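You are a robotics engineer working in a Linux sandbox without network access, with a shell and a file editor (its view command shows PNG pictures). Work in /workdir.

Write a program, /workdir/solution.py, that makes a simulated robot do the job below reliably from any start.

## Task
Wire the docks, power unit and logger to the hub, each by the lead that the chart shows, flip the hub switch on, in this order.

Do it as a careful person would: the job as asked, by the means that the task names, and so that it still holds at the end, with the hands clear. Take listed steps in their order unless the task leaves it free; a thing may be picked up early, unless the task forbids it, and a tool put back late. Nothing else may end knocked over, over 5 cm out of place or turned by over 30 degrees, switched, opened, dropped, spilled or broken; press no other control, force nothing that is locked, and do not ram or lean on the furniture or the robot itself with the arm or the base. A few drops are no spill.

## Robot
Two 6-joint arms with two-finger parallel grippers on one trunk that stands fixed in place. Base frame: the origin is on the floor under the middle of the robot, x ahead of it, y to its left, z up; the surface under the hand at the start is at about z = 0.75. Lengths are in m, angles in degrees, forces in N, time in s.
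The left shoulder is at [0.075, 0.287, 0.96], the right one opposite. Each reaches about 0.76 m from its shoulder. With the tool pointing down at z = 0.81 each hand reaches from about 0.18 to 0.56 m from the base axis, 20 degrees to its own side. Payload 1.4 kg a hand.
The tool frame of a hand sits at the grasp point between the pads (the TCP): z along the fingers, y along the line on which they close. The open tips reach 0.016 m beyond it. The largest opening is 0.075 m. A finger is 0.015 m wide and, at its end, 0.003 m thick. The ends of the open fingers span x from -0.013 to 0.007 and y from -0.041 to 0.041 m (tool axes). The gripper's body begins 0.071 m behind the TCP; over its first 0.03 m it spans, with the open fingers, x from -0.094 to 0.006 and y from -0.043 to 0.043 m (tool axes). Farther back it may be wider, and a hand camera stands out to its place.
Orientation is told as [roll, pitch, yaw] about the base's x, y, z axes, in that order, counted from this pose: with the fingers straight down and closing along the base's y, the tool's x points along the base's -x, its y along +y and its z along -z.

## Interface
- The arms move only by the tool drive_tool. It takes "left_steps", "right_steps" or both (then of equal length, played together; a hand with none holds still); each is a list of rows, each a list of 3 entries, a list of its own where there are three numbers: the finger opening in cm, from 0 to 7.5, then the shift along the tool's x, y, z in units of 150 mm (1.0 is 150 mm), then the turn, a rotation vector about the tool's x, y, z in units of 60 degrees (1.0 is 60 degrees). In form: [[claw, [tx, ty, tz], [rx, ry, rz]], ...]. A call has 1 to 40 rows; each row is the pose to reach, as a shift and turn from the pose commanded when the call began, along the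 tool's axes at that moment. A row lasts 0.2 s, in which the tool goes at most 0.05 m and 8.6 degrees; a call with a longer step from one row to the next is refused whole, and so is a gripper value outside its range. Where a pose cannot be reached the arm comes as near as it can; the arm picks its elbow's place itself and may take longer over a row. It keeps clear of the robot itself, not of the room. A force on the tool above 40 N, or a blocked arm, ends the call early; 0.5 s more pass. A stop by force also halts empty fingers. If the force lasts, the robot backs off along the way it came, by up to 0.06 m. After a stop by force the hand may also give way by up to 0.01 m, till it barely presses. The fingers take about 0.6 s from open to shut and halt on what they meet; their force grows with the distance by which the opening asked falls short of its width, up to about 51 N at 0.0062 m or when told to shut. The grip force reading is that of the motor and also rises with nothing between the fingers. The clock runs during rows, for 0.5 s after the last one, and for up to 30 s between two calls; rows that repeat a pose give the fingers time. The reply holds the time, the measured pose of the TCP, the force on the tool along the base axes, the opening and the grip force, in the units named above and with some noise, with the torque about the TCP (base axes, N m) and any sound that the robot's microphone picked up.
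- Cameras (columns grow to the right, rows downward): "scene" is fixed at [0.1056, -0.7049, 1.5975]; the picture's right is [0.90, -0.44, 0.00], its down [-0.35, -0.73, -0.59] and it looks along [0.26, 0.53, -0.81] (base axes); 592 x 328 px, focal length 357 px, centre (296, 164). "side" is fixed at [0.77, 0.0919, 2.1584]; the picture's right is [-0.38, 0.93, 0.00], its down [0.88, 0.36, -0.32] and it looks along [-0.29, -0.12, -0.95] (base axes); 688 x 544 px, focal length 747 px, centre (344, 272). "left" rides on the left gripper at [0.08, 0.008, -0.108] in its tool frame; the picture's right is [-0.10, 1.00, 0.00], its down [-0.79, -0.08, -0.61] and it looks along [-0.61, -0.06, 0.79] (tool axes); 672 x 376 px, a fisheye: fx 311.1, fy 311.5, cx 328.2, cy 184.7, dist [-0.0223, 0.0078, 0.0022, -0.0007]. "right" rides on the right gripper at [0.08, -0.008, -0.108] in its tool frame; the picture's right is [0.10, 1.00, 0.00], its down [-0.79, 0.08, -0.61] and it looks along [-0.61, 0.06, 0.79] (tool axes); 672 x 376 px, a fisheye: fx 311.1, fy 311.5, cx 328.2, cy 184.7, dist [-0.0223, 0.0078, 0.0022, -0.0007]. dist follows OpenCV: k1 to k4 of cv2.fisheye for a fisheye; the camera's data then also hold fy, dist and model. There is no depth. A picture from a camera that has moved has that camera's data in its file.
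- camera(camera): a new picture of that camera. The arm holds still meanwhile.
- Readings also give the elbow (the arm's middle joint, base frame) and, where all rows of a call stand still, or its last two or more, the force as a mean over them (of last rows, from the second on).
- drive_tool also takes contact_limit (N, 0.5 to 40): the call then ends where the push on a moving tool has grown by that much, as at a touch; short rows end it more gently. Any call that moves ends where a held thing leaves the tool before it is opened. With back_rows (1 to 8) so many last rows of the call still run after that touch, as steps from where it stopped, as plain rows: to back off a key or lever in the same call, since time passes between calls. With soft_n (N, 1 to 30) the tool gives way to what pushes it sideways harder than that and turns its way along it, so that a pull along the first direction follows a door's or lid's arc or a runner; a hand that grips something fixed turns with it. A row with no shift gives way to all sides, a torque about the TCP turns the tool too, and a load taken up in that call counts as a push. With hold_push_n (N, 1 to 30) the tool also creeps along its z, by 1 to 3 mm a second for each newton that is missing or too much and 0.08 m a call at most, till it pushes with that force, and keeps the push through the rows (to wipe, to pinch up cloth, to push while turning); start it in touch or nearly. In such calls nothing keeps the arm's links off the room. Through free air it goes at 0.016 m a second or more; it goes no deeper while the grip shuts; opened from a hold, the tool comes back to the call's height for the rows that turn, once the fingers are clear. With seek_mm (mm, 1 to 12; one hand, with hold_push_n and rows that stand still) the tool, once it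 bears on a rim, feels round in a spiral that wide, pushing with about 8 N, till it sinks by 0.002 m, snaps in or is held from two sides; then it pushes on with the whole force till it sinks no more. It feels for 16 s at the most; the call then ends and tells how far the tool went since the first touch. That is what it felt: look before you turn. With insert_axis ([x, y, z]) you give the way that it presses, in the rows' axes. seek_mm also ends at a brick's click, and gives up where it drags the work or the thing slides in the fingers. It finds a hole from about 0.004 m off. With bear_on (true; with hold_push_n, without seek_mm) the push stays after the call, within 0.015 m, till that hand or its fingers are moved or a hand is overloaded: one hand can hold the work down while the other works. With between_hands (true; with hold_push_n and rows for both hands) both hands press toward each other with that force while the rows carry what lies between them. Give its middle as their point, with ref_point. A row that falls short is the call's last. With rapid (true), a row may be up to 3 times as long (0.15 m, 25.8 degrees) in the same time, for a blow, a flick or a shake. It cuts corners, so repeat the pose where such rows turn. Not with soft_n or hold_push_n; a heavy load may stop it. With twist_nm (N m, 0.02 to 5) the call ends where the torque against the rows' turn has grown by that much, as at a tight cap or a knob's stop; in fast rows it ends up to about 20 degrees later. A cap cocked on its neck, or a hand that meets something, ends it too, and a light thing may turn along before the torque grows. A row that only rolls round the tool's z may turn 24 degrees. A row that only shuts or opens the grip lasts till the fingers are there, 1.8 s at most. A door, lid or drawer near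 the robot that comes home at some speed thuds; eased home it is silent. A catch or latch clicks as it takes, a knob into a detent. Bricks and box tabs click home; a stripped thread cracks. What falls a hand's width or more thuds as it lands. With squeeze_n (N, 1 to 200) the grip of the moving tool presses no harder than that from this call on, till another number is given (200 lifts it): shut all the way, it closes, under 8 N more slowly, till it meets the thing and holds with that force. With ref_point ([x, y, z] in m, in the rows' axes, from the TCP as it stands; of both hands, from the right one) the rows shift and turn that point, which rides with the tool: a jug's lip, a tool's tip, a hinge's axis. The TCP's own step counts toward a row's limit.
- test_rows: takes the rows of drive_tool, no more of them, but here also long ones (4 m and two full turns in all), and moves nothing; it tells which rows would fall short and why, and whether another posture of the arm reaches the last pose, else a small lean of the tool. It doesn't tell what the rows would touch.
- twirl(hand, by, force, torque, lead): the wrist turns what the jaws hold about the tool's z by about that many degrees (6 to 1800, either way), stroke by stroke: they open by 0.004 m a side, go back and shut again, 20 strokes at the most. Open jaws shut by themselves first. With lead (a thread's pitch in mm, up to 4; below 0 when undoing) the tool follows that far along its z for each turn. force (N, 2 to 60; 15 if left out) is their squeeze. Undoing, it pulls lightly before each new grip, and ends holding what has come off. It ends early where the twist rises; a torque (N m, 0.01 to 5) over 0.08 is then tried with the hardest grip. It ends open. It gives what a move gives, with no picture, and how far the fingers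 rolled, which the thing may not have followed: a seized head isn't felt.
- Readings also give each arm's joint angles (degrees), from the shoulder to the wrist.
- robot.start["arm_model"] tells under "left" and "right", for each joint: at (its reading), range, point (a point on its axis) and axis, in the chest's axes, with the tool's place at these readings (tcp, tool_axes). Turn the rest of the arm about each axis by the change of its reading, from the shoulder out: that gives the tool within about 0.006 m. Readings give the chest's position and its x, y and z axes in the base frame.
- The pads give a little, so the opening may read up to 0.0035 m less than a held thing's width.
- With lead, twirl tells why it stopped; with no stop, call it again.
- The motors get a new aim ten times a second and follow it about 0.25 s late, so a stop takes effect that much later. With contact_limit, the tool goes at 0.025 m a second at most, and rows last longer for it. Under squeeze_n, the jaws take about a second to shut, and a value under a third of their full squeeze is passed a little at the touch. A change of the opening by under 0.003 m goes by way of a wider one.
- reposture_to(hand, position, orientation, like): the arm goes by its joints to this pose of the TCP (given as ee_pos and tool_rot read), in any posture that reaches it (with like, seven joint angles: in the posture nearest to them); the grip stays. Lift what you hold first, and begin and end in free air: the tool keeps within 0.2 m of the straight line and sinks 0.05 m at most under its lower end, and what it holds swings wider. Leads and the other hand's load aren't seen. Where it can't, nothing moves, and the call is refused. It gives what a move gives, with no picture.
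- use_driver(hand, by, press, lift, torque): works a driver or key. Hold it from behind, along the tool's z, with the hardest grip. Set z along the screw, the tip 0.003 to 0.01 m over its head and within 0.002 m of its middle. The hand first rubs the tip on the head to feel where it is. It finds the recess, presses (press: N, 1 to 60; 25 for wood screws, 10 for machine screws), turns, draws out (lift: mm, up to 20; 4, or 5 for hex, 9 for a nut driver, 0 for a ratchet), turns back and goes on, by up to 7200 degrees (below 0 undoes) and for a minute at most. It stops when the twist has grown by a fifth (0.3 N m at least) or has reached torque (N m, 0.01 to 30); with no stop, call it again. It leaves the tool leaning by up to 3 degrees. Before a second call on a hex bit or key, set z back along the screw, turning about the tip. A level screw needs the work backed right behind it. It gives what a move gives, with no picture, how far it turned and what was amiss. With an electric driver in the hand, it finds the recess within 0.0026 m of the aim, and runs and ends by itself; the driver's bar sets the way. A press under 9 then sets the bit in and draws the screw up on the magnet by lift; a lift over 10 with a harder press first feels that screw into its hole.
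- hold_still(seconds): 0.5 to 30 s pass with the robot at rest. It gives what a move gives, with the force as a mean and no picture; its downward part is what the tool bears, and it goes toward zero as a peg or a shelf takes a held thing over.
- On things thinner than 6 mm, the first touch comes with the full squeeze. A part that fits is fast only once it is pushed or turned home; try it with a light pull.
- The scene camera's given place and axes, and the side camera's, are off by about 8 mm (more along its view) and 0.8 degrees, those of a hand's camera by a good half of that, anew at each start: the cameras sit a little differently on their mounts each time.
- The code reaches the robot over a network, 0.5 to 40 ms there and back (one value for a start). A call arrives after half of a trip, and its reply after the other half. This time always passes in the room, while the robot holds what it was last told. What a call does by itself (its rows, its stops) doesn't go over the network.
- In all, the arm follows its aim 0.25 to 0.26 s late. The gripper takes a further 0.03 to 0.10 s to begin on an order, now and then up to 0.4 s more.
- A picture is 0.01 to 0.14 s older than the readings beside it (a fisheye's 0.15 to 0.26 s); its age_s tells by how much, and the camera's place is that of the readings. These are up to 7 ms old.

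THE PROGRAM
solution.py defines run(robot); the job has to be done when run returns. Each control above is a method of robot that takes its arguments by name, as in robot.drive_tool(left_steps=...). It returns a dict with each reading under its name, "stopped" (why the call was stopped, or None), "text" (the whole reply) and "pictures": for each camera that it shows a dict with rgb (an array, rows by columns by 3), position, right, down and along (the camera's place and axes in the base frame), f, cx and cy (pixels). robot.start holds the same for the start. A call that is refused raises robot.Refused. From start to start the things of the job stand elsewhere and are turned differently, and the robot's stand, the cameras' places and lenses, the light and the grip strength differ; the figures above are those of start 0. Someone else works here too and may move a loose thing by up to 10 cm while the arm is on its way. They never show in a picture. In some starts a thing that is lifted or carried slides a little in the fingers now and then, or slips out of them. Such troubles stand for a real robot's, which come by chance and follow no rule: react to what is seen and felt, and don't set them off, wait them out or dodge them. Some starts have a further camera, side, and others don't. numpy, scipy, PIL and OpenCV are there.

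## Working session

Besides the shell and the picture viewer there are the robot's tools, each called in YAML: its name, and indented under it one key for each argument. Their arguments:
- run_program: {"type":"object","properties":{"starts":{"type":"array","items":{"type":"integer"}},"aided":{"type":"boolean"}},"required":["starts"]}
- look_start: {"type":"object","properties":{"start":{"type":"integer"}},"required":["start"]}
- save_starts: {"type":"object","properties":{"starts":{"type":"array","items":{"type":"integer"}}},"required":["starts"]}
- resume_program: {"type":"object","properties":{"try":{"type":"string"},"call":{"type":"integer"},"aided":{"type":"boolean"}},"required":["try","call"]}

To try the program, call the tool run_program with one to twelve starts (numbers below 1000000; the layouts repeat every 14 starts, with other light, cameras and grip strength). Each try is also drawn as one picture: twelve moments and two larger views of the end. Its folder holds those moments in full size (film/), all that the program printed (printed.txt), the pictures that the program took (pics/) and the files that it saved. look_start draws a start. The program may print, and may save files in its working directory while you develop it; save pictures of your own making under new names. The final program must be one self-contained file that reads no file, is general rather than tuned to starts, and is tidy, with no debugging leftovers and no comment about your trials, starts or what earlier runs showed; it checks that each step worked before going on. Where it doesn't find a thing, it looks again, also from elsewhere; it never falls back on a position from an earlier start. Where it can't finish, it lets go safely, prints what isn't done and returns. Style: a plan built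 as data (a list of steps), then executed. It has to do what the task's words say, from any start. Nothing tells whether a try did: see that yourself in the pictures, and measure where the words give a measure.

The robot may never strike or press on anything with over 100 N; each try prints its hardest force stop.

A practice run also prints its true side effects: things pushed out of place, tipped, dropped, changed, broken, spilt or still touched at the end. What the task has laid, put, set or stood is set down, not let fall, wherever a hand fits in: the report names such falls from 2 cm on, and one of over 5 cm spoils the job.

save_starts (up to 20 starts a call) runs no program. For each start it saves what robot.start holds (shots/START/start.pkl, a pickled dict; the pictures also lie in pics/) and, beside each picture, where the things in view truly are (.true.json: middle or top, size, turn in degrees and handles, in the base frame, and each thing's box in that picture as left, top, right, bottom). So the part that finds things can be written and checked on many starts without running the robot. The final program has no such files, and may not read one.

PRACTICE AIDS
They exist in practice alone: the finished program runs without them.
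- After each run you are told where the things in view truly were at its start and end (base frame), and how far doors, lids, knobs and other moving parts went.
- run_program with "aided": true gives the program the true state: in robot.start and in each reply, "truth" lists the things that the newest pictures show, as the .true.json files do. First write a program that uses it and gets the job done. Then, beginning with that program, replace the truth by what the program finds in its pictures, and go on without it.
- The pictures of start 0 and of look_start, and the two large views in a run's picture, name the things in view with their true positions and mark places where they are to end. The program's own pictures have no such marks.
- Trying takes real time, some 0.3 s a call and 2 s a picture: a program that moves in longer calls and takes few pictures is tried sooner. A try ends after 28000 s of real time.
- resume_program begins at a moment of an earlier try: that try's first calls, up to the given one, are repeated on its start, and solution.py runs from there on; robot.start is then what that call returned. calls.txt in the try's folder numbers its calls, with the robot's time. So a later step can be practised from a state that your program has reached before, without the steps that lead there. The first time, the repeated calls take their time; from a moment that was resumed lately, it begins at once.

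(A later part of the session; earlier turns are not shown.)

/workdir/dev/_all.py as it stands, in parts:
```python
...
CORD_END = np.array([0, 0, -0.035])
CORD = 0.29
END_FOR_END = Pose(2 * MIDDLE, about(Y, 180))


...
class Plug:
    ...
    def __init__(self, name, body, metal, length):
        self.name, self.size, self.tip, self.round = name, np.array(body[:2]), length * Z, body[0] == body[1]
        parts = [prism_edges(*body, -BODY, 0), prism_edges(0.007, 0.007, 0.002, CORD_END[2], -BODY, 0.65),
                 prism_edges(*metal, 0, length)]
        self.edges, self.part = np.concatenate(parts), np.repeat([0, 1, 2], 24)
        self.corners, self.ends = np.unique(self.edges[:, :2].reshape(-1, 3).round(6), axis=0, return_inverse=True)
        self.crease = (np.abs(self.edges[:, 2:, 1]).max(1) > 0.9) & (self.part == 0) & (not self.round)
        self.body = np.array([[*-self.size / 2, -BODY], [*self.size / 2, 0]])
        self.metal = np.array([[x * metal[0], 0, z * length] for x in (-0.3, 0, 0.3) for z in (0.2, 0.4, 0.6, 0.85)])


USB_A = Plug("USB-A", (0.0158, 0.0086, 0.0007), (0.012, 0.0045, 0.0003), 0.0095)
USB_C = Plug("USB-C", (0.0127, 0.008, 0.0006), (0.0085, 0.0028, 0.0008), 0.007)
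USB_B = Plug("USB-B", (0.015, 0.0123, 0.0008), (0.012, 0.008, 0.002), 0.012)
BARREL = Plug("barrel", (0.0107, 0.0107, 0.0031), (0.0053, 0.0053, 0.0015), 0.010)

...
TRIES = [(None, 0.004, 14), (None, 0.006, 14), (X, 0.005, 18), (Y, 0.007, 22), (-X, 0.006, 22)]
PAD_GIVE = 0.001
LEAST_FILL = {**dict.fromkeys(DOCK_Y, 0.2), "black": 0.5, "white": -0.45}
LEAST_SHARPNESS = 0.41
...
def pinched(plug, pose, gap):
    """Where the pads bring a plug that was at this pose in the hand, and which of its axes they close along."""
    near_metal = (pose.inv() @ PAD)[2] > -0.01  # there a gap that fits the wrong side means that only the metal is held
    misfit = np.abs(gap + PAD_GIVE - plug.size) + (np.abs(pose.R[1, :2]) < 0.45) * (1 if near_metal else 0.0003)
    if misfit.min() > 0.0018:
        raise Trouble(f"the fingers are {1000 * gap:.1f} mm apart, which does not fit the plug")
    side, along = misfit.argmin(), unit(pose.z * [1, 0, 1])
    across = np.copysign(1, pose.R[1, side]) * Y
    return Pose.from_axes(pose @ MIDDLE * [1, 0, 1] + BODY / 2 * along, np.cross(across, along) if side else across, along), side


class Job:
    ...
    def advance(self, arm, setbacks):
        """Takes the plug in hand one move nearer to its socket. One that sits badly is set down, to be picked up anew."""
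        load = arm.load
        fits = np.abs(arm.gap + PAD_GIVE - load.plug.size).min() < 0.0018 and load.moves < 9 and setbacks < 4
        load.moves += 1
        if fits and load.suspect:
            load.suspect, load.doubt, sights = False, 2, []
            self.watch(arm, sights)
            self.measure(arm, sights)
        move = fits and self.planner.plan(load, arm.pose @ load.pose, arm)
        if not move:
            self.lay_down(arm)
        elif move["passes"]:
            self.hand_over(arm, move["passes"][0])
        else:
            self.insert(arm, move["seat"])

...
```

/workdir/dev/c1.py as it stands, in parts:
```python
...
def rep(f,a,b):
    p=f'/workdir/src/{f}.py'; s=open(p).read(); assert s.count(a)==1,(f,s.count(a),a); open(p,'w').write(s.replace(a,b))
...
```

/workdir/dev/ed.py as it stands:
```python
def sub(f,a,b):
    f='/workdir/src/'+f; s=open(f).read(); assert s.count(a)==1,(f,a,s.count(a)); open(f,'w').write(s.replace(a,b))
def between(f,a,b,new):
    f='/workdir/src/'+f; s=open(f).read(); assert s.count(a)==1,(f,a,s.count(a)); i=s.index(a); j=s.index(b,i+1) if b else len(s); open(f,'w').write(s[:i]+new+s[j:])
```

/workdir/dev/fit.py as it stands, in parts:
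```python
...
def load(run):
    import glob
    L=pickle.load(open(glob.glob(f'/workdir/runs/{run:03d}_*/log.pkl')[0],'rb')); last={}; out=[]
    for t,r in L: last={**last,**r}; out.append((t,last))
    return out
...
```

```bash
cd /workdir; cat src/b_picture.py src/c_bench.py src/dbg.py
```

```text
# ---------------------------------------------------------------- pictures

PAINT = {"table": (125, 125, 118), "red": (150, 30, 30), "yellow": (180, 140, 25), "green": (25, 100, 45),
         "blue": (30, 60, 150), "white": (170, 170, 165), "black": (44, 46, 54), "orange": (190, 85, 25)}


def hues(log_rgb):
    """Red against green, yellow against blue, and lightness."""
    r, g, b = np.moveaxis(log_rgb, -1, 0)
    return np.stack([r - g, (r + g) / 2 - b, 0.2 * (r + g + b)], -1).astype(np.float32)


TINT = {name: hues(np.log(np.array(rgb) + 12.0) - np.log(np.array(PAINT["table"]) + 12.0))
        for name, rgb in PAINT.items()}


class Picture:
    """A picture with its lens; pose is the camera's place in the frame worked in."""

    def __init__(self, data):
        self.rgb = np.asarray(data["rgb"])
        axes = np.column_stack([data["right"], data["down"], data["along"]])
        self.given = self.pose = Pose(data["position"], Rotation.from_matrix(axes).as_matrix())
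        self.focal = np.array([data["f"], data.get("fy", data["f"])], float)
        self.centre = np.array([data["cx"], data["cy"]], float)
        self.dist = data.get("dist")
        self.log = cv2.GaussianBlur(np.log(self.rgb.astype(np.float32) + 12), (0, 0), 0.7)
        height, width = self.rgb.shape[:2]
        grid = np.stack(np.meshgrid(np.arange(0, width, 2), np.arange(0, height, 2)), -1)
        self.rays = (self.ray(grid) @ self.pose.R).astype(np.float32)
        inside = ((grid > 2) & (grid < [width - 4, height - 4])).all(-1) & (self.rays[..., 2] > 0.53)
        self.depth = np.where(inside, 9, 0).astype(np.float32)
        self.behind = {colour: ~inside for colour in PAINT}
        self.likeness = lru_cache(None)(self.colour_likeness)
        self.tool = None

    def bend(self, angle):
        a2, k = angle * angle, self.dist
        return 1 + a2 * (k[0] + a2 * (k[1] + a2 * (k[2] + a2 * k[3])))

    def project(self, points, pose=None):
        pose = self.pose if pose is None else pose
        d = (np.asarray(points) - pose.p) @ pose.R
        if self.dist is None:
            return self.centre + self.focal * d[..., :2] / np.maximum(d[..., 2:], 1e-3)
        radius = np.maximum(norm(d[..., :2]), 1e-9)
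        angle = np.arctan2(radius, d[..., 2])
        scale = angle * self.bend(np.minimum(angle, 1.4)) / radius
        return self.centre + self.focal * d[..., :2] * scale[..., None]

    def ray(self, pixels):
        m = (np.asarray(pixels, float) - self.centre) / self.focal
        if self.dist is None:
            return unit(np.concatenate([m, np.ones_like(m[..., :1])], -1)) @ self.pose.R.T
        bent = angle = np.maximum(norm(m), 1e-9)[..., None]
        for _ in range(4):
            angle = bent / self.bend(angle)
        return np.concatenate([m / bent * np.sin(angle), np.cos(angle)], -1) @ self.pose.R.T

    def sample(self, pixels, image=None):
        image = self.log if image is None else image
        flat = pixels.reshape(-1, 2).astype(np.float32)
        grid = np.pad(flat, ((0, 256 - len(flat) % 256), (0, 0))).reshape(-1, 256, 2)
        out = cv2.remap(image, grid, None, cv2.INTER_LINEAR, borderMode=cv2.BORDER_REPLICATE)
        return out.reshape((-1,) + image.shape[2:])[:len(flat)].reshape(pixels.shape[:-1] + image.shape[2:])

    def sees(self, pixels, distance=5.0):
        """Whether the view through these pixels is free for that distance."""
        column, row = np.moveaxis(np.rint(pixels / 2).astype(int), -1, 0)
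        return self.depth[row.clip(0, len(self.depth) - 1), column.clip(0, self.depth.shape[1] - 1)] > distance

    def cover(self, solid, place, colours, margin=0.0):
        """Notes that a solid of these colours stands in the view."""
        camera = place.inv() @ self.pose
        pixels = self.project(solid.points, camera)
        low = np.clip(pixels.min(0) / 2 - 12, 0, 9999).astype(int)
        high = np.clip(pixels.max(0) / 2 + 12, 0, 9999).astype(int)
        window = np.s_[low[1]:high[1], low[0]:high[0]]
        depth = solid.hit(camera.p, self.rays[window] @ camera.R.T.astype(np.float32), margin)
        self.depth[window] = np.minimum(self.depth[window], depth)
        for colour in colours:
            self.behind[colour][window] |= depth < 9

    def colour_likeness(self, colour):
        """For each pixel, from 0 to 1: how much it looks like a lead of this colour."""
        tones = hues(self.log)
        rays = self.rays @ self.pose.R.T
        spot = self.pose.p + rays * self.pose.p[2] / np.maximum(-rays[..., 2:], 1e-3)
        free = self.depth > 5
        table = free & (np.abs(spot[..., 0]) < 0.25) & (np.abs(spot[..., 1]) < 0.5)
        level = np.median(tones[::2, ::2][table if table.sum() > 500 else self.depth > 0], 0)
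        plain = np.where(free, tones[::2, ::2, 2], level[2])[::2, ::2]
        plain = cv2.medianBlur(np.clip(128 + 150 * (plain - level[2]), 0, 255).astype(np.uint8), 23)
        light = tones[..., 2] - level[2] - (cv2.resize(plain, tones.shape[1::-1]) - 128.0) / 150
        chroma = tones[..., :2] - level[:2]
        if colour == "black":
            like = -light / 0.3 - 0.4 - 3 * np.maximum(norm(chroma) - 0.25, 0)
        elif colour == "white":
            like = light / 0.12 - 0.1 - 5 * np.maximum(norm(chroma) - 0.15, 0)
        else:
            tint = TINT[colour][:2] / norm(TINT[colour][:2]) ** 2
            like = 2 * chroma @ tint - 2.5 * np.abs(chroma @ [tint[1], -tint[0]]) - 0.15
        return np.clip(like, 0, 1).astype(np.float32)

    def edge_offsets(self, pixels, normals, reach):
        """How far along its normal each run of pixels lies from an edge, and how clear that is."""
        steps = np.arange(-reach - 1, reach + 1.1, 0.5)
        profile = self.sample(pixels[:, None] + steps[:, None, None] * normals[:, None, None]).mean(2)
        slope, steps = norm(profile[:, 2:] - profile[:, :-2]), steps[1:-1]
        peaks = np.zeros_like(slope)
        peaks[:, 1:-1] = slope[:, 1:-1] * (slope[:, 1:-1] >= np.maximum(slope[:, 2:], slope[:, :-2]))
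        best = (np.minimum(peaks, 0.3) * np.exp(-(steps / reach) ** 2)).argmax(1).clip(1, len(steps) - 2)
        rows = np.arange(len(best))
        before, top, after = (slope[rows, best + k] for k in (-1, 0, 1))
        between = np.clip(0.5 * (before - after) / np.minimum(before - 2 * top + after, -1e-6), -1, 1)
        return steps[best] + 0.5 * between, peaks[rows, best]


# ---------------------------------------------------------------- the devices
# The bench frame lies on the table under the middle of the hub's row of sockets, with x
# toward the docks. The devices are screwed down in one set; where it stands is found by sight.

WORK_AREA = np.array([0.46, -0.07, 0.75])  # in the base frame: the search for the bench begins here
BEVEL = 0.0015
DOCK_Y = {"red": 0.15, "yellow": 0.05, "green": -0.05, "blue": -0.15}
UNIT_Y = {"power unit": 0.276, "logger": -0.276}
PORT_Y = {"POWER": 0.085, "1": 0.051, "2": 0.017, "3": -0.017, "4": -0.051, "DATA": -0.085}
HUB_TOP, DEVICE_TOP = 0.0268, 0.0257
HOUSINGS = np.array([[-0.0375, -0.1296, 0, 0.0237, 0.1296, HUB_TOP]]
                    + [[0.0551, y - 0.0368, 0, 0.0935, y + 0.0368, DEVICE_TOP] for y in DOCK_Y.values()]
                    + [[-0.0038, y - 0.0375, 0, 0.1056, y + 0.0375, DEVICE_TOP] for y in UNIT_Y.values()])
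MICE = np.array([[0.097, y - 0.037, 0, 0.212, y + 0.037, 0.045] for y in DOCK_Y.values()])
DEVICES = np.vstack([HOUSINGS, MICE])
SOCKETS = {**{name: np.array([0, y, HUB_TOP]) for name, y in PORT_Y.items()},
           **{name + " dock": np.array([0.0742, y, DEVICE_TOP]) for name, y in DOCK_Y.items()},
           **{name: np.array([0.0216, y, DEVICE_TOP]) for name, y in UNIT_Y.items()}}
MOUTHS = {"power unit": (0.0055, 0.0055), "logger": (0.0126, 0.0086), **{name + " dock": (0.0102, 0.0048) for name in DOCK_Y}}
MOUTH_RISE = 0.001  # a socket's dark mouth is seen this much above the housing's rounded edges
HOUSING_PAINT = ["black", *DOCK_Y, "white", "white"]
KNOB = np.array([-0.02, -0.122, 0, 0.012, -0.108, 0.041])
KNOB_ON, KNOB_TRAVEL = np.array([0, -0.115, 0.041]), 0.013 * X  # the middle of its top, and its way from OFF to there
CHART = np.array([0.21, -0.22, 0, 0.4, 0.22, 0.3])
SHADE = np.array([-0.042, -0.135, 0, 0.06, 0.135, 0.001]), np.array([0.03, -0.19, 0, 0.21, 0.19, 0.001])
MAINS_CORDS = np.array([[0.105, y - 0.016, 0, 0.16, y + 0.016, 0.015] for y in UNIT_Y.values()])
FIXTURES = np.vstack([DEVICES, KNOB, CHART, *SHADE, MAINS_CORDS])
FIXTURE_PAINT = ([[paint] for paint in HOUSING_PAINT] + [[paint, "white", "black"] for paint in DOCK_Y]
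                 + [["red", "yellow"], list(PAINT)] + [["black"]] * 4)


def housing_edges():
    """Short pieces of the housings' edges: middle, half length, both faces' normals, weight."""
    pieces = []

    def add(start, end, first, second, weight):
        start, end = (np.array(p) - BEVEL * (first + second) for p in (start, end))
        trim = 0.004 * unit(end - start)
        start, end = start + trim, end - trim
        count = max(1, round(norm(end - start) / 0.018))
        for k in range(count):
            step = (end - start) / count
            pieces.append([*(start + step * (k + 0.5)), *step / 2, *first, *second, weight])

    for (x0, y0, _, x1, y1, top), paint in zip(HOUSINGS, HOUSING_PAINT):
        add((x0, y0, 0), (x0, y1, 0), -Z, -X, 0.3)
        for x, ahead in ((x0, -X), (x1, X)):
            add((x, y0, top), (x, y1, top), Z, ahead, 1)
        for y, aside in ((y0, -Y), (y1, Y)):
            add((x0, y, top), (x1, y, top), Z, aside, 1)
            add((x0, y, 0), (x0, y, top), aside, -X, 1)
            if paint not in DOCK_Y:
                add((x1, y, 0), (x1, y, top), aside, X, 1)
    return np.array(pieces)


EDGES = housing_edges()


def hidden(points, eye, boxes):
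    """Which points these boxes hide from the eye."""
    ray = (eye - points)[:, None] + 1e-9
    a, b = (boxes[:, :3] + 0.002 - points[:, None]) / ray, (boxes[:, 3:] - 0.002 - points[:, None]) / ray
    enter, leave = np.minimum(a, b).max(-1), np.maximum(a, b).min(-1)
    return ((leave > enter) & (leave > 0) & (enter < 1)).any(1)


def visible_edges(picture):
    middle, half, first, second = np.split(EDGES[:, :12], 4, 1)
    view = unit(picture.pose.p - middle)
    facing = np.column_stack([(view * first).sum(1), (view * second).sum(1)])
    crease = facing.min(1) > 0
    out = unit(np.cross(half, view))
    out *= np.sign((out * (first + second)).sum(1))[:, None]
    out[crease] = unit(first + second)[crease]
    points = middle + BEVEL * out
    runs = picture.project(points[:, None] + half[:, None] * np.linspace(-0.8, 0.8, 7)[:, None])
    along = runs[:, -1] - runs[:, 0]
    keep = ((facing.max(1) > 0) & (np.abs(facing).min(1) > 0.12) & ~hidden(points, picture.pose.p, DEVICES)
            & (norm(along) > 3) & picture.sees(runs, norm(points - picture.pose.p)[:, None]).all(1))
    weight = EDGES[:, 12] * np.where(crease, 0.6, 1)
    return points[keep], runs[keep], unit(along[keep] @ [[0, 1], [-1, 0]]), weight[keep]


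def fit_camera(picture, guess, doubt, reaches):
    """Moves the camera until the housings' edges fall on the picture's.

    guess and doubt are its pose and covariance beforehand. Returns how many pieces agree, what
    share of those in view they are, and the information matrix of what was seen.
    """
    prior = np.linalg.inv(doubt)
    for reach in reaches:
        points, runs, normals, weight = visible_edges(picture)
        if len(points) < 8:
            return 0, 0.0, np.zeros((6, 6))
        offsets, strength = picture.edge_offsets(runs, normals, reach)
        found = runs[:, 3] + normals * offsets[:, None]
        weight = weight * np.minimum(strength / 0.12, 1) * (strength > 0.04)

        def misfit(pose):
            return ((picture.project(points, pose) - found) * normals).sum(1)

        for scale in np.array([0.6, 0.6, 0.3, 0.3]) * reach:
            miss = misfit(picture.pose)
            moved = picture.pose.nudged(1e-5 * np.eye(6)).inv() @ points
            slope = (dot(picture.project(moved, Pose()) - found, normals) - miss).T / 1e-5
            w = weight / (scale * (1 + (miss / scale) ** 2)) ** 2
            information = slope.T @ (slope * w[:, None])
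            pull = slope.T @ (w * miss) + prior @ picture.pose.minus(guess)
            picture.pose = picture.pose.nudged(-np.linalg.solve(information + prior, pull))
    agree = int(((np.abs(misfit(picture.pose)) < 0.8) & (weight > 0)).sum())
    return agree, agree / len(points), information


def centre_on_mouth(picture, socket, obstacle):
    """Turns the camera until the socket's mouth falls on its place. Returns whether that was seen, past the obstacle's corners."""
    middle, half = SOCKETS[socket] + MOUTH_RISE * Z, np.array([*MOUTHS.get(socket, (0, 0)), 0]) / 2
    sight, grid = middle - picture.pose.p, np.array([[x, y, 0] for x in np.linspace(-1, 1, 7) for y in np.linspace(-1, 1, 7)])
    mouth, box = middle + 0.85 * half * grid, np.concatenate([obstacle.min(0) - 0.002, obstacle.max(0) + 0.002])
    inside, ring = picture.project(mouth), picture.project(middle + (half + 0.004) * grid[np.abs(grid).max(1) == 1])
    if (socket not in MOUTHS or unit(sight)[2] > -0.17 or hidden(mouth, picture.pose.p, box[None]).any()
            or not picture.sees(ring, norm(sight) - 0.015).all()):
        return False
    unlike = np.minimum(norm(picture.log - np.median(picture.sample(ring), 0)), 1.2)
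    shifts = 0.25 * np.stack(np.meshgrid(range(-18, 19), range(-18, 19)), -1).reshape(-1, 1, 2)
    contrast = picture.sample(inside + shifts, unlike).mean(1) - 1.5 * picture.sample(ring + shifts, unlike).mean(1)
    best = (contrast - 0.003 * dot(shifts, shifts)[:, 0]).argmax()
    picture.mouth = shifts[best, 0], contrast[best]  #D
    if contrast[best] < 0.05 or np.abs(shifts[best]).max() > 4.4:
        return False
    turn = shortest_turn(picture.ray(picture.project(middle) + shifts[best, 0]), unit(sight))
    picture.pose = Pose(picture.pose.p, turn.as_matrix() @ picture.pose.R)
    return True


def match_bench(picture, doubt):
    """Moves the camera until the housings' tops fall on their colours; returns how well they do."""
    shares = np.array([[a, b, 1] for a in (0.1, 0.5, 0.9) for b in np.linspace(0.05, 0.95, 6)])
    points = (HOUSINGS[:, None, :3] + shares * (HOUSINGS[:, None, 3:] - HOUSINGS[:, None, :3])).reshape(-1, 3)
    tints = np.repeat([TINT[paint] for paint in HOUSING_PAINT], len(shares), 0)
    tones = hues(picture.log)
    tones -= np.median(tones[::2, ::2][picture.depth > 5], 0)

    def score(twists, _):
        pixels = picture.project(picture.pose.nudged(twists).inv() @ points, Pose())
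        match = np.minimum(dot(picture.sample(pixels, tones), tints) / dot(tints, tints), 0.8) - 0.3
        return 3 * (match * picture.sees(pixels)).sum(-1)

    twist, best = anneal(score, doubt, 14, first=20000)
    picture.pose = picture.pose.nudged(twist)
    return best


# ---- development aids
import pickle, os, time, glob, traceback
np.set_printoptions(precision=4,suppress=True,linewidth=250)
cv2.setNumThreads(1)
COUNT=[0]; T0=time.time(); GLANCE=[True]; SHOWS=[0]
_call=Rig.call
def _logged(self,name,**a):
    if COUNT[0]>3300: raise SystemExit
    r=_call(self,name,**a); COUNT[0]+=1
    if not isinstance(self.robot,Fake):
        with open('log.pkl','ab') as f: pickle.dump((COUNT[0],name,a,{k:v for k,v in r.items() if k!='pictures' or name=='camera'}),f)
        if name=='test_rows' and 'short' in r['text']: note('   test:',extra(r)[:160])
        if name!='camera' and name!='test_rows' and extra(r).strip(' |'): note('   robot:',extra(r)[:300])
    return r
Rig.call=_logged
class Fake:
    Refused=KeyError
    def __init__(s,start): s.start=pickle.load(open(f'/workdir/shots/{start}/start.pkl','rb')) if isinstance(start,int) else start
    def camera(s,camera): return s.next
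def extra(r): return ' | '.join(l for l in r['text'].split('\n') if not l.startswith(('left_','right_','chest','clock','stops so far')) and 'joints allow' not in l)
def why():
    import sys; e=sys.exc_info()[1]; return e if isinstance(e,Trouble) else 'BUG '+traceback.format_exc()[-900:]
def mm(v): return np.round(np.asarray(v,float)*1000,1)
def tw(v): return f'{mm(v[:3])}mm {np.round(np.degrees(v[3:]),1)}deg'
def desc(P): return f'{mm(P@MIDDLE)} yaw {np.degrees(np.arctan2(-P.z[0],P.z[1])):.1f} dip {-np.degrees(np.arcsin(P.z[2])):.1f} roll {np.degrees(np.arcsin(P.x[2])):.1f}'
def note(*a):
    with open('notes.txt','a') as f: print(f'[{COUNT[0]} {time.time()-T0:.0f}s]',*[str(x).replace('np.float64','').replace('np.float32','').replace('np.int64','') for x in a],file=f)
def draw_plug(im,pic,cam,plug,pose,sc=1,off=(0,0),col=(0,255,255)):
    eye=pose.inv()@cam.p
    for (a,b,n1,n2),cr in zip(plug.edges,plug.crease):
        f1,f2=(eye-a)@n1>0,(eye-a)@n2>0
        if f1!=f2 or (f1 and cr):
            px=(pic.project(pose@np.array([a,b]),cam)-off+.5)*sc-.5
            cv2.line(im,*[tuple(np.rint(p*8).astype(int).tolist()) for p in px],col,1,cv2.LINE_AA,3)
def crop_plug(pic,cam,plug,pose,half=55,sc=2,raw=False):
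    c=np.rint(pic.project(pose@MIDDLE,cam)).astype(int).clip(-50,750); off=c-half
    im=cv2.warpAffine(pic.rgb[...,::-1],np.float32([[sc,0,(-off[0]+.5)*sc-.5],[0,sc,(-off[1]+.5)*sc-.5]]),(2*half*sc,)*2,flags=cv2.INTER_CUBIC)
    if not raw: draw_plug(im,pic,cam,plug,pose,sc,off,(255,0,255))
    return im
_vinit=View.__init__
def _vi(self,picture,colour,place,origin=Pose(),slack=0.0007,in_hand=False):
    _vinit(self,picture,colour,place,origin,slack,in_hand); self.args=(colour,place,(np.array(origin.p),np.array(origin.R)),slack)
View.__init__=_vi
_pinit=Picture.__init__
def _pi(self,data): _pinit(self,data); self.data={k:v for k,v in data.items()}
Picture.__init__=_pi
def show(name,views,plug,pose,guess):
    os.makedirs('show',exist_ok=True); SHOWS[0]+=1; P=lambda p:(np.array(p.p),np.array(p.R))
    pickle.dump(([(v.picture.data,P(v.picture.pose),v.picture.depth.astype(np.float16),v.picture.behind[v.args[0]],v.args) for v in views],plug.name,P(pose),P(guess)),open(f'show/{COUNT[0]:04d}_{SHOWS[0]:03d}_{name}.pkl','wb'))
    im=np.hstack([crop_plug(v.picture,v.camera,plug,pose) for v in views])
    cv2.putText(im,f'{COUNT[0]} {name}',(2,12),0,0.45,(255,255,255),1); cv2.imwrite(f'show/{COUNT[0]:04d}_{SHOWS[0]:03d}_{name}.png',im)
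def glance(rig,name):
    if not GLANCE[0]: return
    os.makedirs('glance',exist_ok=True)
    im=rig.call('camera',camera='scene')['pictures']['scene']['rgb'][...,::-1].copy()
    cv2.putText(im,f'{COUNT[0]} {name}',(2,12),0,0.45,(0,255,255),1); cv2.imwrite(f'glance/{COUNT[0]:04d}_{name}.png',im)
def job_state(job):
    rig=job.rig; P=lambda p:(np.array(p.p),np.array(p.R))
    return dict(arms={h:(a.model.terms,a.model.covariance,[(q,*P(c),w) for q,c,w in a.model.sightings],P(a.model.mount),P(a.aim),a.opening,a.model.tips,a.resting) for h,a in rig.arms.items()},
        lead=rig.lead,arches=job.arches,readings={k:v for k,v in rig.readings.items() if k not in('pictures','truth')},
        seated={s:(l.colour,l.plug.name,l.far,P(seat),l.fast) for s,(l,seat) in job.seated.items()})
def save_state(job):
    job.rig.call('hold_still',seconds=0.5); pickle.dump(job_state(job),open(f'state_{len(job.seated)}_{COUNT[0]}.pkl','wb'))
    if len(job.seated)>=UNTIL[0]: raise SystemExit
PLUGS={p.name:p for p in (USB_A,USB_B,USB_C,BARREL)}
UNTIL=[99]
def restore(job,name,planner=True):
    d=pickle.load(open(name,'rb')); rig=job.rig
    for h,(t,c,s,mount,aim,op,tips,resting) in d['arms'].items():
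        a=rig.arms[h]; a.aim,a.opening,a.resting=Pose(*aim),op,resting
        m=a.model=Calibration(h,Pose(*mount)); m.terms,m.covariance,m.tips=t,c,tips
        m.sightings=[(q,Pose(cp,cR),w) for q,cp,cR,w in s]
    rig.readings.update(d['readings'])
    if planner: job.planner=Planner(rig)
    rig.lead,job.arches=d.get('lead',NOWHERE),d.get('arches',{})
    for s,(c,n,far,seat,*fast) in d['seated'].items():
        l=Load(rig,c,PLUGS[n],[s]); l.far=far; l.fast=bool(fast and fast[0]); job.seated[s]=l,Pose(*seat)
    job.note_obstacles()
def develop(robot,steps=range(99),resume=None,until=99):
    job=Job(robot); UNTIL[0]=until
    if resume:
        f=glob.glob(f'/workdir/runs/{resume[0]}/state_*_{resume[1]}.pkl')[0]; restore(job,f); COUNT[0]=resume[1]
    for k in steps:
        if k>=len(PLAN): break
        step,*arguments=PLAN[k]; note('=====',k,step,*arguments[:1])
        try:
            getattr(job,step)(*arguments)
            if k==0: save_state(job)
        except SystemExit: break
        except Exception as e:
            note('FAILED',traceback.format_exc()[-1200:] if not isinstance(e,Trouble) else e); print('failed at',k,e); glance(job.rig,'failed'); job.rig.lead=NOWHERE
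            job.ends=[e for e in job.ends if e[2] in job.seated]
            try: job.empty_hands()
            except Exception as e: note('FAILED again',e)
        if job.holder: break
    import resource; print('seated',len(job.seated),'calls',COUNT[0],'time',round(time.time()-T0),'cpu',round(time.process_time()),'MB',resource.getrusage(0).ru_maxrss//1024)
_jinit=Job.__init__
def _ji(self,robot):
    if 'left' not in robot.start.get('pictures',{}): robot.start['pictures']=Fake(0).start['pictures']
    _jinit(self,robot)
Job.__init__=_ji
```

```bash
cd /workdir; cat src/f_plan.py
```

```text
# ---------------------------------------------------------------- choosing grips
# A plug lies flat but goes in upright, and a hand cannot lean that far at the table. So it is
# mostly passed from hand to hand: one holds the front of its body, the other the rear.
# A grip is the tool's pose in the plug's frame.

SLANTS = np.repeat([35, 45, 58, 72, 90, 108, 123, -52, -70, -90, -115], 4)
TURNS = about(Z, np.tile([0, 90, 180, 270], len(SLANTS) // 4)) @ about(Y, -SLANTS)
STATIONS = np.arange(-0.031, 0.004, 0.002)
CENTRE = len(STATIONS) // 2
PAD_OUTLINE = ConvexHull([corner[:2] for corner in Hand.END + Hand.KINK]).equations
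STAND_OFF = 0.06
PLAY = 0.013
SNUG = 0.004
HANDOVER_COST = 2.0
ROUND_PICK_COST = 4.0  # a round plug tends to turn in a grip that was taken on the table
TAUT = 0.26
SURVEY = np.array([[-0.16, y, 0] for y in (0, 0.2, -0.2, 0.36, -0.36)] + [[0.03, y, 0] for y in (0, 0.25, -0.25)])


def grip_gap(plug, grips):
    return np.where(np.abs(grips.y[..., 0]) > 0.75, *plug.size)


def contact(plug, grips):
    """Points on the two sides that face the pads, in the tool's frame, and which of them the pads cover."""
    across, along = np.meshgrid(np.linspace(-0.42, 0.42, 6), np.linspace(-BODY + 0.0005, -0.0005, 25))
    sides = [np.stack([s + 0 * across, across], -1) for s in (0.5, -0.5)]
    wide, thin = (np.concatenate([np.dstack([side[..., ::order] * plug.size, along]).reshape(-1, 3) for side in sides])
                  for order in (1, -1))
    points = grips.inv() @ np.where((np.abs(grips.y[..., 0]) > 0.75)[..., None, None], wide, thin)
    return points, (points[..., ::2] @ PAD_OUTLINE[:, :2].T + PAD_OUTLINE[:, 2]).max(-1) < 0


def weakness(plug, grips):
    """A cost for the pads covering little of the plug, and for bending its lead."""
    covered = contact(plug, grips)[1]
    share = covered.reshape(covered.shape[:-1] + (2, -1)).mean(-1).min(-1)
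    area = share * BODY * np.sqrt(0.009 * (plug.size.sum() - grip_gap(plug, grips)))
    slant = degrees_between(grips.z, Z)
    return np.where(area > 35e-6, (70e-6 / (area + 1e-9)) ** 2 + (np.maximum(60 - slant, 0) / 30) ** 2, np.inf)


def hand_points(tools, gaps):
    shape = hand_shape(0)
    return tools @ (shape.points + shape.sides * Y * np.asarray(gaps)[..., None, None] / 2)


def above_table(tools, openings):
    """The tool poses, lifted as far as needed to keep the fingers out of the table."""
    tips = tools @ (np.array([[x, s, z] for x, z, _ in Hand.END + Hand.KINK for s in (0.5, -0.5)])
                    * np.stack(np.broadcast_arrays(1, np.asarray(openings) + 0.004, 1), -1)[..., None, :])
    return tools.shifted(np.maximum(-tips[..., 2].min(-1), 0)[..., None] * Z)


def clearance(tools, gaps, boxes):
    """The hand's distance from the table and the devices, less what its turn may be off by."""
    points, lever = hand_points(tools, gaps), norm(hand_shape(0).points - PAD)
    above = np.where(lever > 0.04, points[..., 2], 1)
    return (np.minimum(above, box_distance(points, boxes[boxes[:, 5] > 0.01])) - 0.04 * lever).min(-1)


def off_trunk(arm, tools, gaps):
    """A cost for a hand close to the trunk, where it truly is or where the robot reads it to be."""
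    places = arm.rig.base().inv() @ tools, chain(arm.hand, arm.model.joints(tools))[2]
    room = np.min([box_distance(hand_points(place, gaps), TRUNK[:1]).min(-1) for place in places], 0)
    return np.where(room > 0.005, (np.maximum(0.014 - room, 0) / 0.003) ** 2, np.inf)


def hands_apart(plug, one, two):
    """The least distance between two hands on one plug, while either comes or goes; two holds many grips."""
    least = np.inf
    for still, moving in ((one, two), (two, one)):
        shut, other = (float(np.ravel(grip_gap(plug, grip))[0]) - 0.001 for grip in (still, moving))
        for gap, back in ((other, 0), (other + PLAY, 0), (other + PLAY, 0.015), (other + PLAY, 0.04)):
            between = still.inv() @ moving.backed(back)
            for place, a, b in ((between, shut, gap), (between.inv(), gap, shut)):
                points = (place @ hand_shape(b).points).astype(np.float32)
                least = np.minimum(least, (hand_shape(a).distance(points) - 0.05 * norm(points - PAD)).min(-1))
    return least


def squeeze(apart):
    return np.where(apart > 0.0005, (np.maximum(0.004 - apart, 0) / 0.002) ** 2, np.inf)


def cramp(room):
    return np.where(room > 3, (8 / np.maximum(room, 3)) ** 2, np.inf)


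class Load:
    """A plug to be put into one of these sockets.

    spot is where it is thought to be on the bench, and pose where it is in the hand that holds it.
    far is the other end of its lead, which is either fast in a socket or trails over the table.
    twist is how far the lead has been twisted since the plug was picked up, and moves how often it was moved since.
    doubt is how unsure pose is, and suspect says that the other hand did not find the plug there.
    strikes are places at which the plug was sought in vain.
    """

    def __init__(self, rig, colour, plug, sockets):
        self.rig, self.colour, self.plug, self.sockets, self.socket = rig, colour, plug, sockets, sockets[0]
        self.spot, self.pose, self.far, self.fast = SURVEY[0], None, None, False
        self.twist, self.moves, self.doubt, self.suspect = 0.0, 0, 2, False
        self.strikes = NOWHERE

    @property
    def seats(self):
        """The plug's poses in the socket."""
        return Pose(SOCKETS[self.socket], about(Z, np.arange(0, 360, 15 if self.plug.round else 180)) @ DOWN)

    def strike(self, spot, times):
        self.strikes = np.vstack([self.strikes] + [spot] * times)

    def may_lie_at(self, spots):
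        near = not self.fast or norm(spots - self.far) < CORD + 0.01
        return (near & (np.abs(spots[..., 0] + 0.06) < 0.27) & (np.abs(spots[..., 1]) < FENCE)
                & (box_distance(spots, self.rig.boxes[self.rig.boxes[:, 5] > 0.01]) > 0.002)
                & ((norm(spots[..., None, :2] - self.strikes[:, :2]) < 0.015).sum(-1) < 3))

    def sunk(self, pose):
        """Whether the plug's tip is down in the socket at this pose."""
        return norm(pose @ self.plug.tip - SOCKETS[self.socket] + 0.012 * Z) < 0.011

    def follow(self, pose):
        """Notes where the plug is now, and the likely course of its lead."""
        rear, self.spot = pose @ CORD_END, pose.p * [1, 1, 0]
        if not self.fast:
            away = (-pose.z if self.far is None else self.far - rear) * [1, 1, 0]
            self.far = rear * [1, 1, 0] + unit(away) * min(norm(away), np.sqrt(max(TAUT ** 2 - rear[2] ** 2, 1e-4)))
        self.rig.lead = slack_lead(rear, -pose.z, self.far, Z if self.fast else unit((rear - self.far) * [1, 1, 0]))[3:]

    def strain(self, poses):
        """A cost for the plug nearing anything, and for its lead getting taut or being dragged."""
        middles = poses @ MIDDLE
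        near = 0.04 - np.minimum(middles[..., 2], box_distance(middles, self.rig.boxes))
        span = norm(poses @ (CORD_END - 0.025 * Z) - self.far - 0.025 * Z) + 0.05
        pull = np.maximum(span - CORD + 0.04, 0)
        return 10 * (np.maximum(near, 0) / 0.025) ** 3 + (10 * (pull / 0.04) ** 2 if self.fast else 4 * pull)

    def twists(self, poses):
        """The lead's twist with the plug at these poses, but for a constant and for whole turns of the arm."""
        along = unit((poses.p - self.far) * [1, 1, 0])
        untwisted = shortest_turn(along, poses.z) * shortest_turn(Z, along)
        rest = (untwisted.inv() * poses.rotation()).as_quat()
        return np.degrees(2 * np.arctan2(rest[..., 2], rest[..., 3]))

    def kink(self, twist):
        """A cost for twist, which makes the lead throw loops."""
        return np.minimum((twist / 120) ** 4, 15) * (1 if self.fast else 0.25)


class Planner:
    """Finds the cheapest chain of grips from where a plug is to its socket.

    The grips stand in a table with a row for each turn and a column for each station along the plug.
    places are poses of the plug in free air, at which it may pass from hand to hand.
    """

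    def __init__(self, rig):
        self.rig, self.blocks = rig, {}
        self.places = Pose(RANDOM.uniform([-0.2, -0.15, 0.09], [-0.05, 0.22, 0.22], (5000, 3)),
                           Rotation.random(5000, random_state=RANDOM).as_matrix())
        self.grips = Pose(STATIONS[:, None] * Z - (TURNS @ PAD)[:, None], TURNS[:, None])
        self.reach = {hand: [self.reach_with(arm, grip) for grip in self.grips[:, CENTRE]] for hand, arm in rig.arms.items()}

    def reach_with(self, arm, grip):
        """For each of the places: the cost of holding the plug there with this grip, and the arm's winding."""
        return self.hold_cost(arm, self.places @ grip), arm.winding(self.places, grip)

    @staticmethod
    def hold_cost(arm, tools):
        """The cost of a hand being at these poses, and of backing away from them."""
        cost = cramp(np.minimum(arm.model.room(tools), arm.model.room(tools.backed(STAND_OFF))))
        fine = np.isfinite(cost)
        for back in (0, STAND_OFF) if fine.any() else ():
            cost[fine] += 0.5 * arm.risk(arm.model.joints(tools[fine].backed(back)), alone=True)
        return cost

    def picks(self, arm, load, pose, pictures):
        """Ways to pick the plug up: cost, row and column of the grip, tool pose, the plug's width and the play."""
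        plug, count = load.plug, 12000
        rows, columns = RANDOM.choice(np.flatnonzero(np.abs(SLANTS) > 50), count), RANDOM.integers(len(STATIONS), size=count)
        level = Pose.from_axes(pose.p, np.cross(Z, pose.z) * np.sign(np.cross(Z, pose.z) @ pose.x + 1e-9), pose.z)
        roll = np.degrees(np.arctan2(level.x @ pose.y, level.x @ pose.x))
        rough = RANDOM.random((2, count)) < 0.4
        rolls = wrapped(roll, 90) * (1 if plug.round else RANDOM.random(count) ** 0.3)
        slips = rough[0] * RANDOM.normal(0, 14, count)
        skews = rough[1] * RANDOM.normal(0, 25, count)
        tools = pose.turned(about(Z, skews) @ about(pose.z, rolls + slips), MIDDLE) @ self.grips[rows, columns]
        slants = np.degrees(np.arctan2(tools.x @ pose.z, tools.z @ pose.z))
        costs = ((slips / 40 if plug.round else (rolls + slips) / 16) ** 2 + (skews / 18) ** 2
                 + ((slants - SLANTS[rows]) / 5) ** 2 + cramp(arm.model.room(tools)))
        keep = np.flatnonzero(np.isfinite(costs) & (tools.z[:, 2] < -0.4) & (np.abs(tools.y[:, 2]) < 0.6))[:2500]
        if not len(keep):
            return None
        rows, columns, costs, tools = rows[keep], columns[keep], costs[keep], tools[keep]
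        points, covered = contact(plug, pose.inv() @ tools)
        widths, plays = 2 * (np.abs(points[..., 1]) * covered).max(1), RANDOM.choice([0.007, 0.01, 0.015], len(keep))
        coming = above_table(tools, widths + plays)
        costs = (costs + (0.015 - plays) / 0.008 + weakness(plug, pose.inv() @ above_table(tools, widths + SNUG))
                 + self.hold_cost_near(arm, coming, widths + plays, self.rig.lead))
        fine = np.isfinite(costs)
        for back in (0, STAND_OFF) if fine.any() else ():
            costs[fine] += off_trunk(arm, coming[fine].backed(back), (widths + plays)[fine])
        landing = np.array([[x, s, 0.013] for x in (-0.012, -0.003, 0.006) for s in (-0.5, -0.38, 0.38, 0.5)])
        spots = coming @ (landing * np.stack([1 + 0 * plays, widths + plays + 0.005, 1 + 0 * plays], -1)[:, None])
        others = [[picture.sample(picture.project(spots), picture.likeness(colour)) for picture in pictures]
                  for colour in DOCK_Y if colour != load.colour]
        return costs + np.min(others, 1).max(0).sum(-1), rows, columns, tools, widths, plays

    def hold_cost_near(self, arm, tools, gaps, lead=NOWHERE):
        """As hold_cost, for a hand that works close to the table or the devices."""
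        cost = cramp(np.minimum(arm.model.room(tools), arm.model.room(tools.backed(STAND_OFF))))
        fine = np.isfinite(cost)
        if fine.any():
            tools, gaps = tools[fine], np.broadcast_to(gaps, cost.shape)[fine]
            room = np.minimum(clearance(tools, gaps, self.rig.boxes), clearance(tools.backed(0.02), gaps, self.rig.boxes))
            cost[fine] += (np.where(room > -0.001, (np.maximum(0.005 - room, 0) / 0.003) ** 2, np.inf)
                           + arm.crowding(arm.model.joints(tools), lead)
                           + 0.3 * arm.risk(arm.model.joints(tools.backed(STAND_OFF)), True, lead))
        return cost

    def seating(self, arm, plug, seat, grips):
        """For each grip, the cost of pressing the plug home at this seat."""
        slants = np.degrees(np.arctan2(grips.x[..., 2], grips.z[..., 2]))
        costs, usable = np.full(slants.shape, np.inf), (slants > 20) & (slants < 71)
        if usable.any():
            tools = seat @ grips[usable]
            give = np.abs(arm.pressing(tools, PAD, -14 * Z) - arm.model.joints(tools)).max(-1)
            costs[usable] = (self.hold_cost_near(arm, tools, grip_gap(plug, grips[usable]) + 0.009)
                             + cramp(arm.model.room(tools.shifted(0.04 * Z)))
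                             + (np.maximum(give - 6, 0) / (1.8 if plug is USB_B else 2.5)) ** 2)
        return costs

    def block(self, plug, grips, one, two):
        """The cost of nearness between the hands, for all stations of two rows of grips."""
        key = plug.name, one, two
        if key not in self.blocks or len(TURNS) in key:
            count = len(STATIONS)
            shifts = np.arange(1 - count, count)
            apart, far = np.zeros(len(shifts)), np.abs(shifts) > 3
            apart[far] = hands_apart(plug, grips[one, 0], grips[two, 0].shifted(0.002 * shifts[far, None] * Z))
            self.blocks[key] = squeeze(apart)[np.arange(count) - np.arange(count)[:, None] + count - 1]
        return self.blocks[key]

    def meeting(self, giver, load, grips, rough, detour):
        """The best pose of the plug for passing it between these two grips, and its cost."""
        twists = RANDOM.normal(size=(8, 30, 6)) * ([0.02] * 3 + [0.15] * 3)
        places = Pose.join([self.places[np.argsort(rough)[:30]].nudged(twists * np.linspace(0, 1, 8)[:, None, None])])
        costs, balls = detour(places), []
        for arm, grip in zip((giver, giver.other), grips):
            costs = costs + self.hold_cost(arm, places @ grip)
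            balls.append([arm.balls(arm.model.joints(places @ grip.backed(back))) for back in (0, STAND_OFF)])
        for one, two in ((0, 0), (0, 1), (1, 0)):
            for (middles, radii), others in ((balls[0][one], balls[1][two]), (balls[1][two], balls[0][one])):
                gap = (ball_distance(middles[:, Arm.WRIST_BALLS], *others) - radii[Arm.WRIST_BALLS]).min(-1)
                costs = costs + 3 * (np.maximum(0.035 - gap, 0) / 0.03) ** 3
        return costs.min(), places[costs.argmin()]

    def plan(self, load, pose, holder=None, pictures=()):
        """The next move for a plug at this pose, lying or held, or None: a dict with the arm and what it needs.

        The table of grips gets a row for the present grip. Then all its rows are listed a second time,
        for the same grips with one more whole turn in the lead.
        """
        plug, arms, size = load.plug, self.rig.arms, len(TURNS) + 1
        held = load.pose.inv() if holder else self.grips[0, CENTRE]
        extra = held.shifted((STATIONS - STATIONS[CENTRE])[:, None] * Z)
        grips = Pose(np.concatenate([self.grips.p, extra.p[None]]), np.concatenate([self.grips.R, extra.R[None]]))
        weak = weakness(plug, grips)
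        weak[-1] = np.where((np.arange(len(STATIONS)) == CENTRE) & bool(holder), min(weak[-1, CENTRE], 4), np.inf)
        weak = np.vstack([weak, weak])
        offset = load.twist - load.twists(pose) - (holder.winding(pose, held) if holder else 0)

        def twists(poses, winding):
            twist = np.abs(wrapped(offset + load.twists(poses) + winding, 720))
            return np.concatenate([twist, 360 - twist])

        def detour(places):
            turns = places.angle_to(pose) + np.min([places.angle_to(seat) for seat in load.seats], 0)
            return (load.strain(places) + 0.5 * load.kink(wrapped(offset + load.twists(places))) + (turns / 200) ** 2
                    + 4 * norm(places.p - pose.p) + 2 * norm(places.p - load.seats.p[0]))

        starts, reach, seatings = {}, {}, {}
        for hand, arm in arms.items():
            costs, windings = np.swapaxes(self.reach[hand] + [self.reach_with(arm, held)], 0, 1)
            reach[hand] = np.where(twists(self.places, windings) < 180, np.vstack([costs, costs]), np.inf)
            seatings[hand] = weak + [np.tile(self.seating(arm, plug, seat, grips), (2, 1))
                                     + load.kink(twists(seat, arm.winding(seat, grips[:, CENTRE])))[:, None] for seat in load.seats]
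            if arm is holder:
                starts[hand] = weak[-1, [CENTRE]], [size - 1], [CENTRE]
            elif not holder and (picks := self.picks(arm, load, pose, pictures)):
                costs, rows, columns, tools = picks[:4]
                taken = tools @ grips[rows, columns].inv()
                wound = twists(taken, arm.winding(taken, grips[rows, columns]))[:len(rows)] > 180
                starts[hand] = costs, rows + size * wound, *picks[2:]
        detours = detour(self.places)
        meets = {"left": np.array([(row + detours + reach["right"]).min(1) for row in reach["left"]])}
        meets["right"] = meets["left"].T
        covered = contact(plug, grips)[1].reshape(size, len(STATIONS), 2, 25, 6).any((2, 4))
        ahead = covered.argmax(-1)[:, :, None, None] > 24 - covered[..., ::-1].argmax(-1)
        ahead[-1] = True
        near = np.tile(np.where(ahead | ahead.transpose(2, 3, 0, 1), np.float32(0), np.float32(np.inf)), (2, 1, 2, 1))
        blocked, met = set(), {}
        for _ in range(400):
            to_go = [{hand: seatings[hand].min(0) for hand in HANDS}]
            for _ in range(2):
                to_go.append({hand: ((near + (to_go[-1][OTHER[hand]] + weak).astype(np.float32)).min(3)
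                                     + meets[hand][:, None]).min(2) + HANDOVER_COST for hand in HANDS})
            totals = {(passes, hand): start[0] + to_go[passes][hand][start[1], start[2]]
                      + ROUND_PICK_COST * (plug.round and not holder and not passes)
                      for passes in range(3) for hand, start in starts.items()}
            if not totals or min(total.min() for total in totals.values()) > 40:
                break
            passes, first = min(totals, key=lambda key: totals[key].min())
            choice, known, chain = totals[passes, first].argmin(), len(blocked) + len(met), []
            hand, row, column = first, starts[first][1][choice], starts[first][2][choice]
            for left in range(passes - 1, -1, -1):
                onward = to_go[left][OTHER[hand]] + weak + meets[hand][row][:, None]
                next_row, next_column = np.unravel_index((near[row, column] + onward).argmin(), weak.shape)
                one, two, key = row % size, next_row % size, (row, next_row)[::SIDE[hand]]
                if (one, two) not in blocked:
                    blocked |= {(one, two), (two, one)}
                    block = self.block(plug, grips, one, two)
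                    near[one::size, :, two::size], near[two::size, :, one::size] = block[:, None], block.T[:, None]
                elif key not in met:
                    meets["left"][key], met[key] = self.meeting(
                        arms[hand], load, (grips[one, column], grips[two, next_column]),
                        detours + reach[hand][row] + reach[OTHER[hand]][next_row], detour)
                chain.append({"place": met.get(key), "grips": grips[two], "station": next_column, "onward": onward[next_row]})
                chain[-1]['say'] = (hand, (np.r_[SLANTS, 0][one], one % 4, mm(STATIONS[column])), (np.r_[SLANTS, 0][two], two % 4, mm(STATIONS[next_column])), near[row, column][next_row, next_column].round(1), meets[hand][row, next_row].round(1), weak[next_row, next_column].round(1))  #D
                hand, row, column = OTHER[hand], next_row, next_column
            if len(blocked) + len(met) == known:
                move = {"arm": arms[first], "passes": chain, "seat": load.seats[seatings[hand][:, row, column].argmin()]}
                move.update(zip(("tool", "width", "play"), (values[choice] for values in starts[first][3:])))
                note('plan', first, passes, round(totals[passes, first].min(), 1), 'start', round(starts[first][0][choice], 1), 'seat', round(seatings[hand][:, row, column].min(), 1), 'twist', round(load.twist), round(twists(move["seat"], arms[hand].winding(move["seat"], grips[:, CENTRE]))[row]), len(blocked) // 2, len(met), *[str(c['say']) for c in chain])  #D
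                return move
        note('no plan', len(blocked) // 2, len(met), {k: round(v.min(), 1) for k, v in totals.items()})  #D
        return None
```

```bash
cd /workdir/dev; cat > /tmp/e1.py <<'EOF'
from c1 import *
rep('d_plug','''for z in (0.2, 0.4, 0.6, 0.85)])
''','''for z in (0.2, 0.4, 0.6, 0.85)])

    def misfit(self, gap):
        """How ill this gap of the fingers fits the body's width and its thickness. A round body may be held across its corners."""
        miss = gap + PAD_GIVE - self.size
        return np.abs(miss - np.clip(miss, 0, 0.0035 * self.round))
''')
rep('d_plug','CORD = 0.29\n','CORD = 0.29\nPAD_GIVE = 0.001\n')
rep(G,'PAD_GIVE = 0.001\n','')
rep(G,'misfit = np.abs(gap + PAD_GIVE - plug.size) + (','misfit = plug.misfit(gap) + (')
rep(G,'fits = np.abs(arm.gap + PAD_GIVE - load.plug.size).min() < 0.0018','fits = load.plug.misfit(arm.gap).min() < 0.0018')
EOF
cp /tmp/e1.py ./e1_tmp.py; python3 e1_tmp.py; rm e1_tmp.py; grep -n "PAD_GIVE" ../src/*.py; ls ../shots | head -30; ls ../start0/pics; ls ../runs | tail -20; df -h /workdir | tail -1
```

```text
../src/d_plug.py:9:PAD_GIVE = 0.001
../src/d_plug.py:40:        miss = gap + PAD_GIVE - self.size
../src/g_job.py:435:        if gap + PAD_GIVE < width - 0.001 or arm.reading("grasp_force") < 20:
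0
1
10
11
12
13
2
3
4
5
6
7
8
9
000_left.json
000_left.png
000_right.json
000_right.png
000_scene.json
000_scene.png
000_side.json
000_side.png
034_start24
034_start25
035_start24
035_start25
036_start24
036_start25
037_start29
037_start35
037_start36
037_start37
037_start39
037_start40
038_start30
038_start31
038_start32
038_start33
038_start34
038_start41
038_start50
039_start31
/dev/vda        252G   30G   52G  37% /
```

View /workdir/start0/pics/000_scene.png

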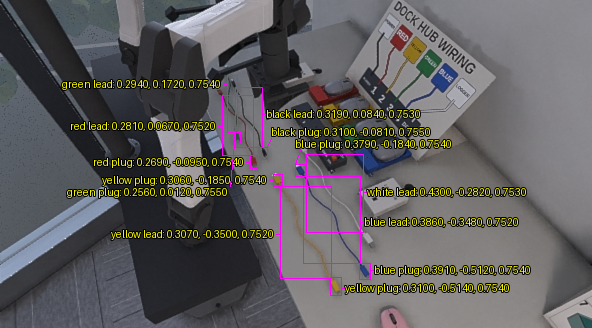

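```bash
cd /workdir/dev; cat > /tmp/ch.py <<'EOF'
import pickle, cv2, numpy as np
ims=[]
for s in range(14):
    d=pickle.load(open(f'/workdir/shots/{s}/start.pkl','rb'))
    im=d['pictures']['scene']['rgb'][...,::-1]
    c=im[0:150,320:540]
    c=cv2.resize(c,None,fx=1.7,fy=1.7,interpolation=cv2.INTER_CUBIC)
    cv2.putText(c,str(s),(3,16),0,0.6,(0,255,255),2)
    ims.append(c)
ims+= [ims[0]*0]*2
cv2.imwrite('/workdir/view/a.png',np.vstack([np.hstack(ims[i:i+4]) for i in range(0,16,4)]))
EOF
python3 /tmp/ch.py
```

```text
(no output)
```

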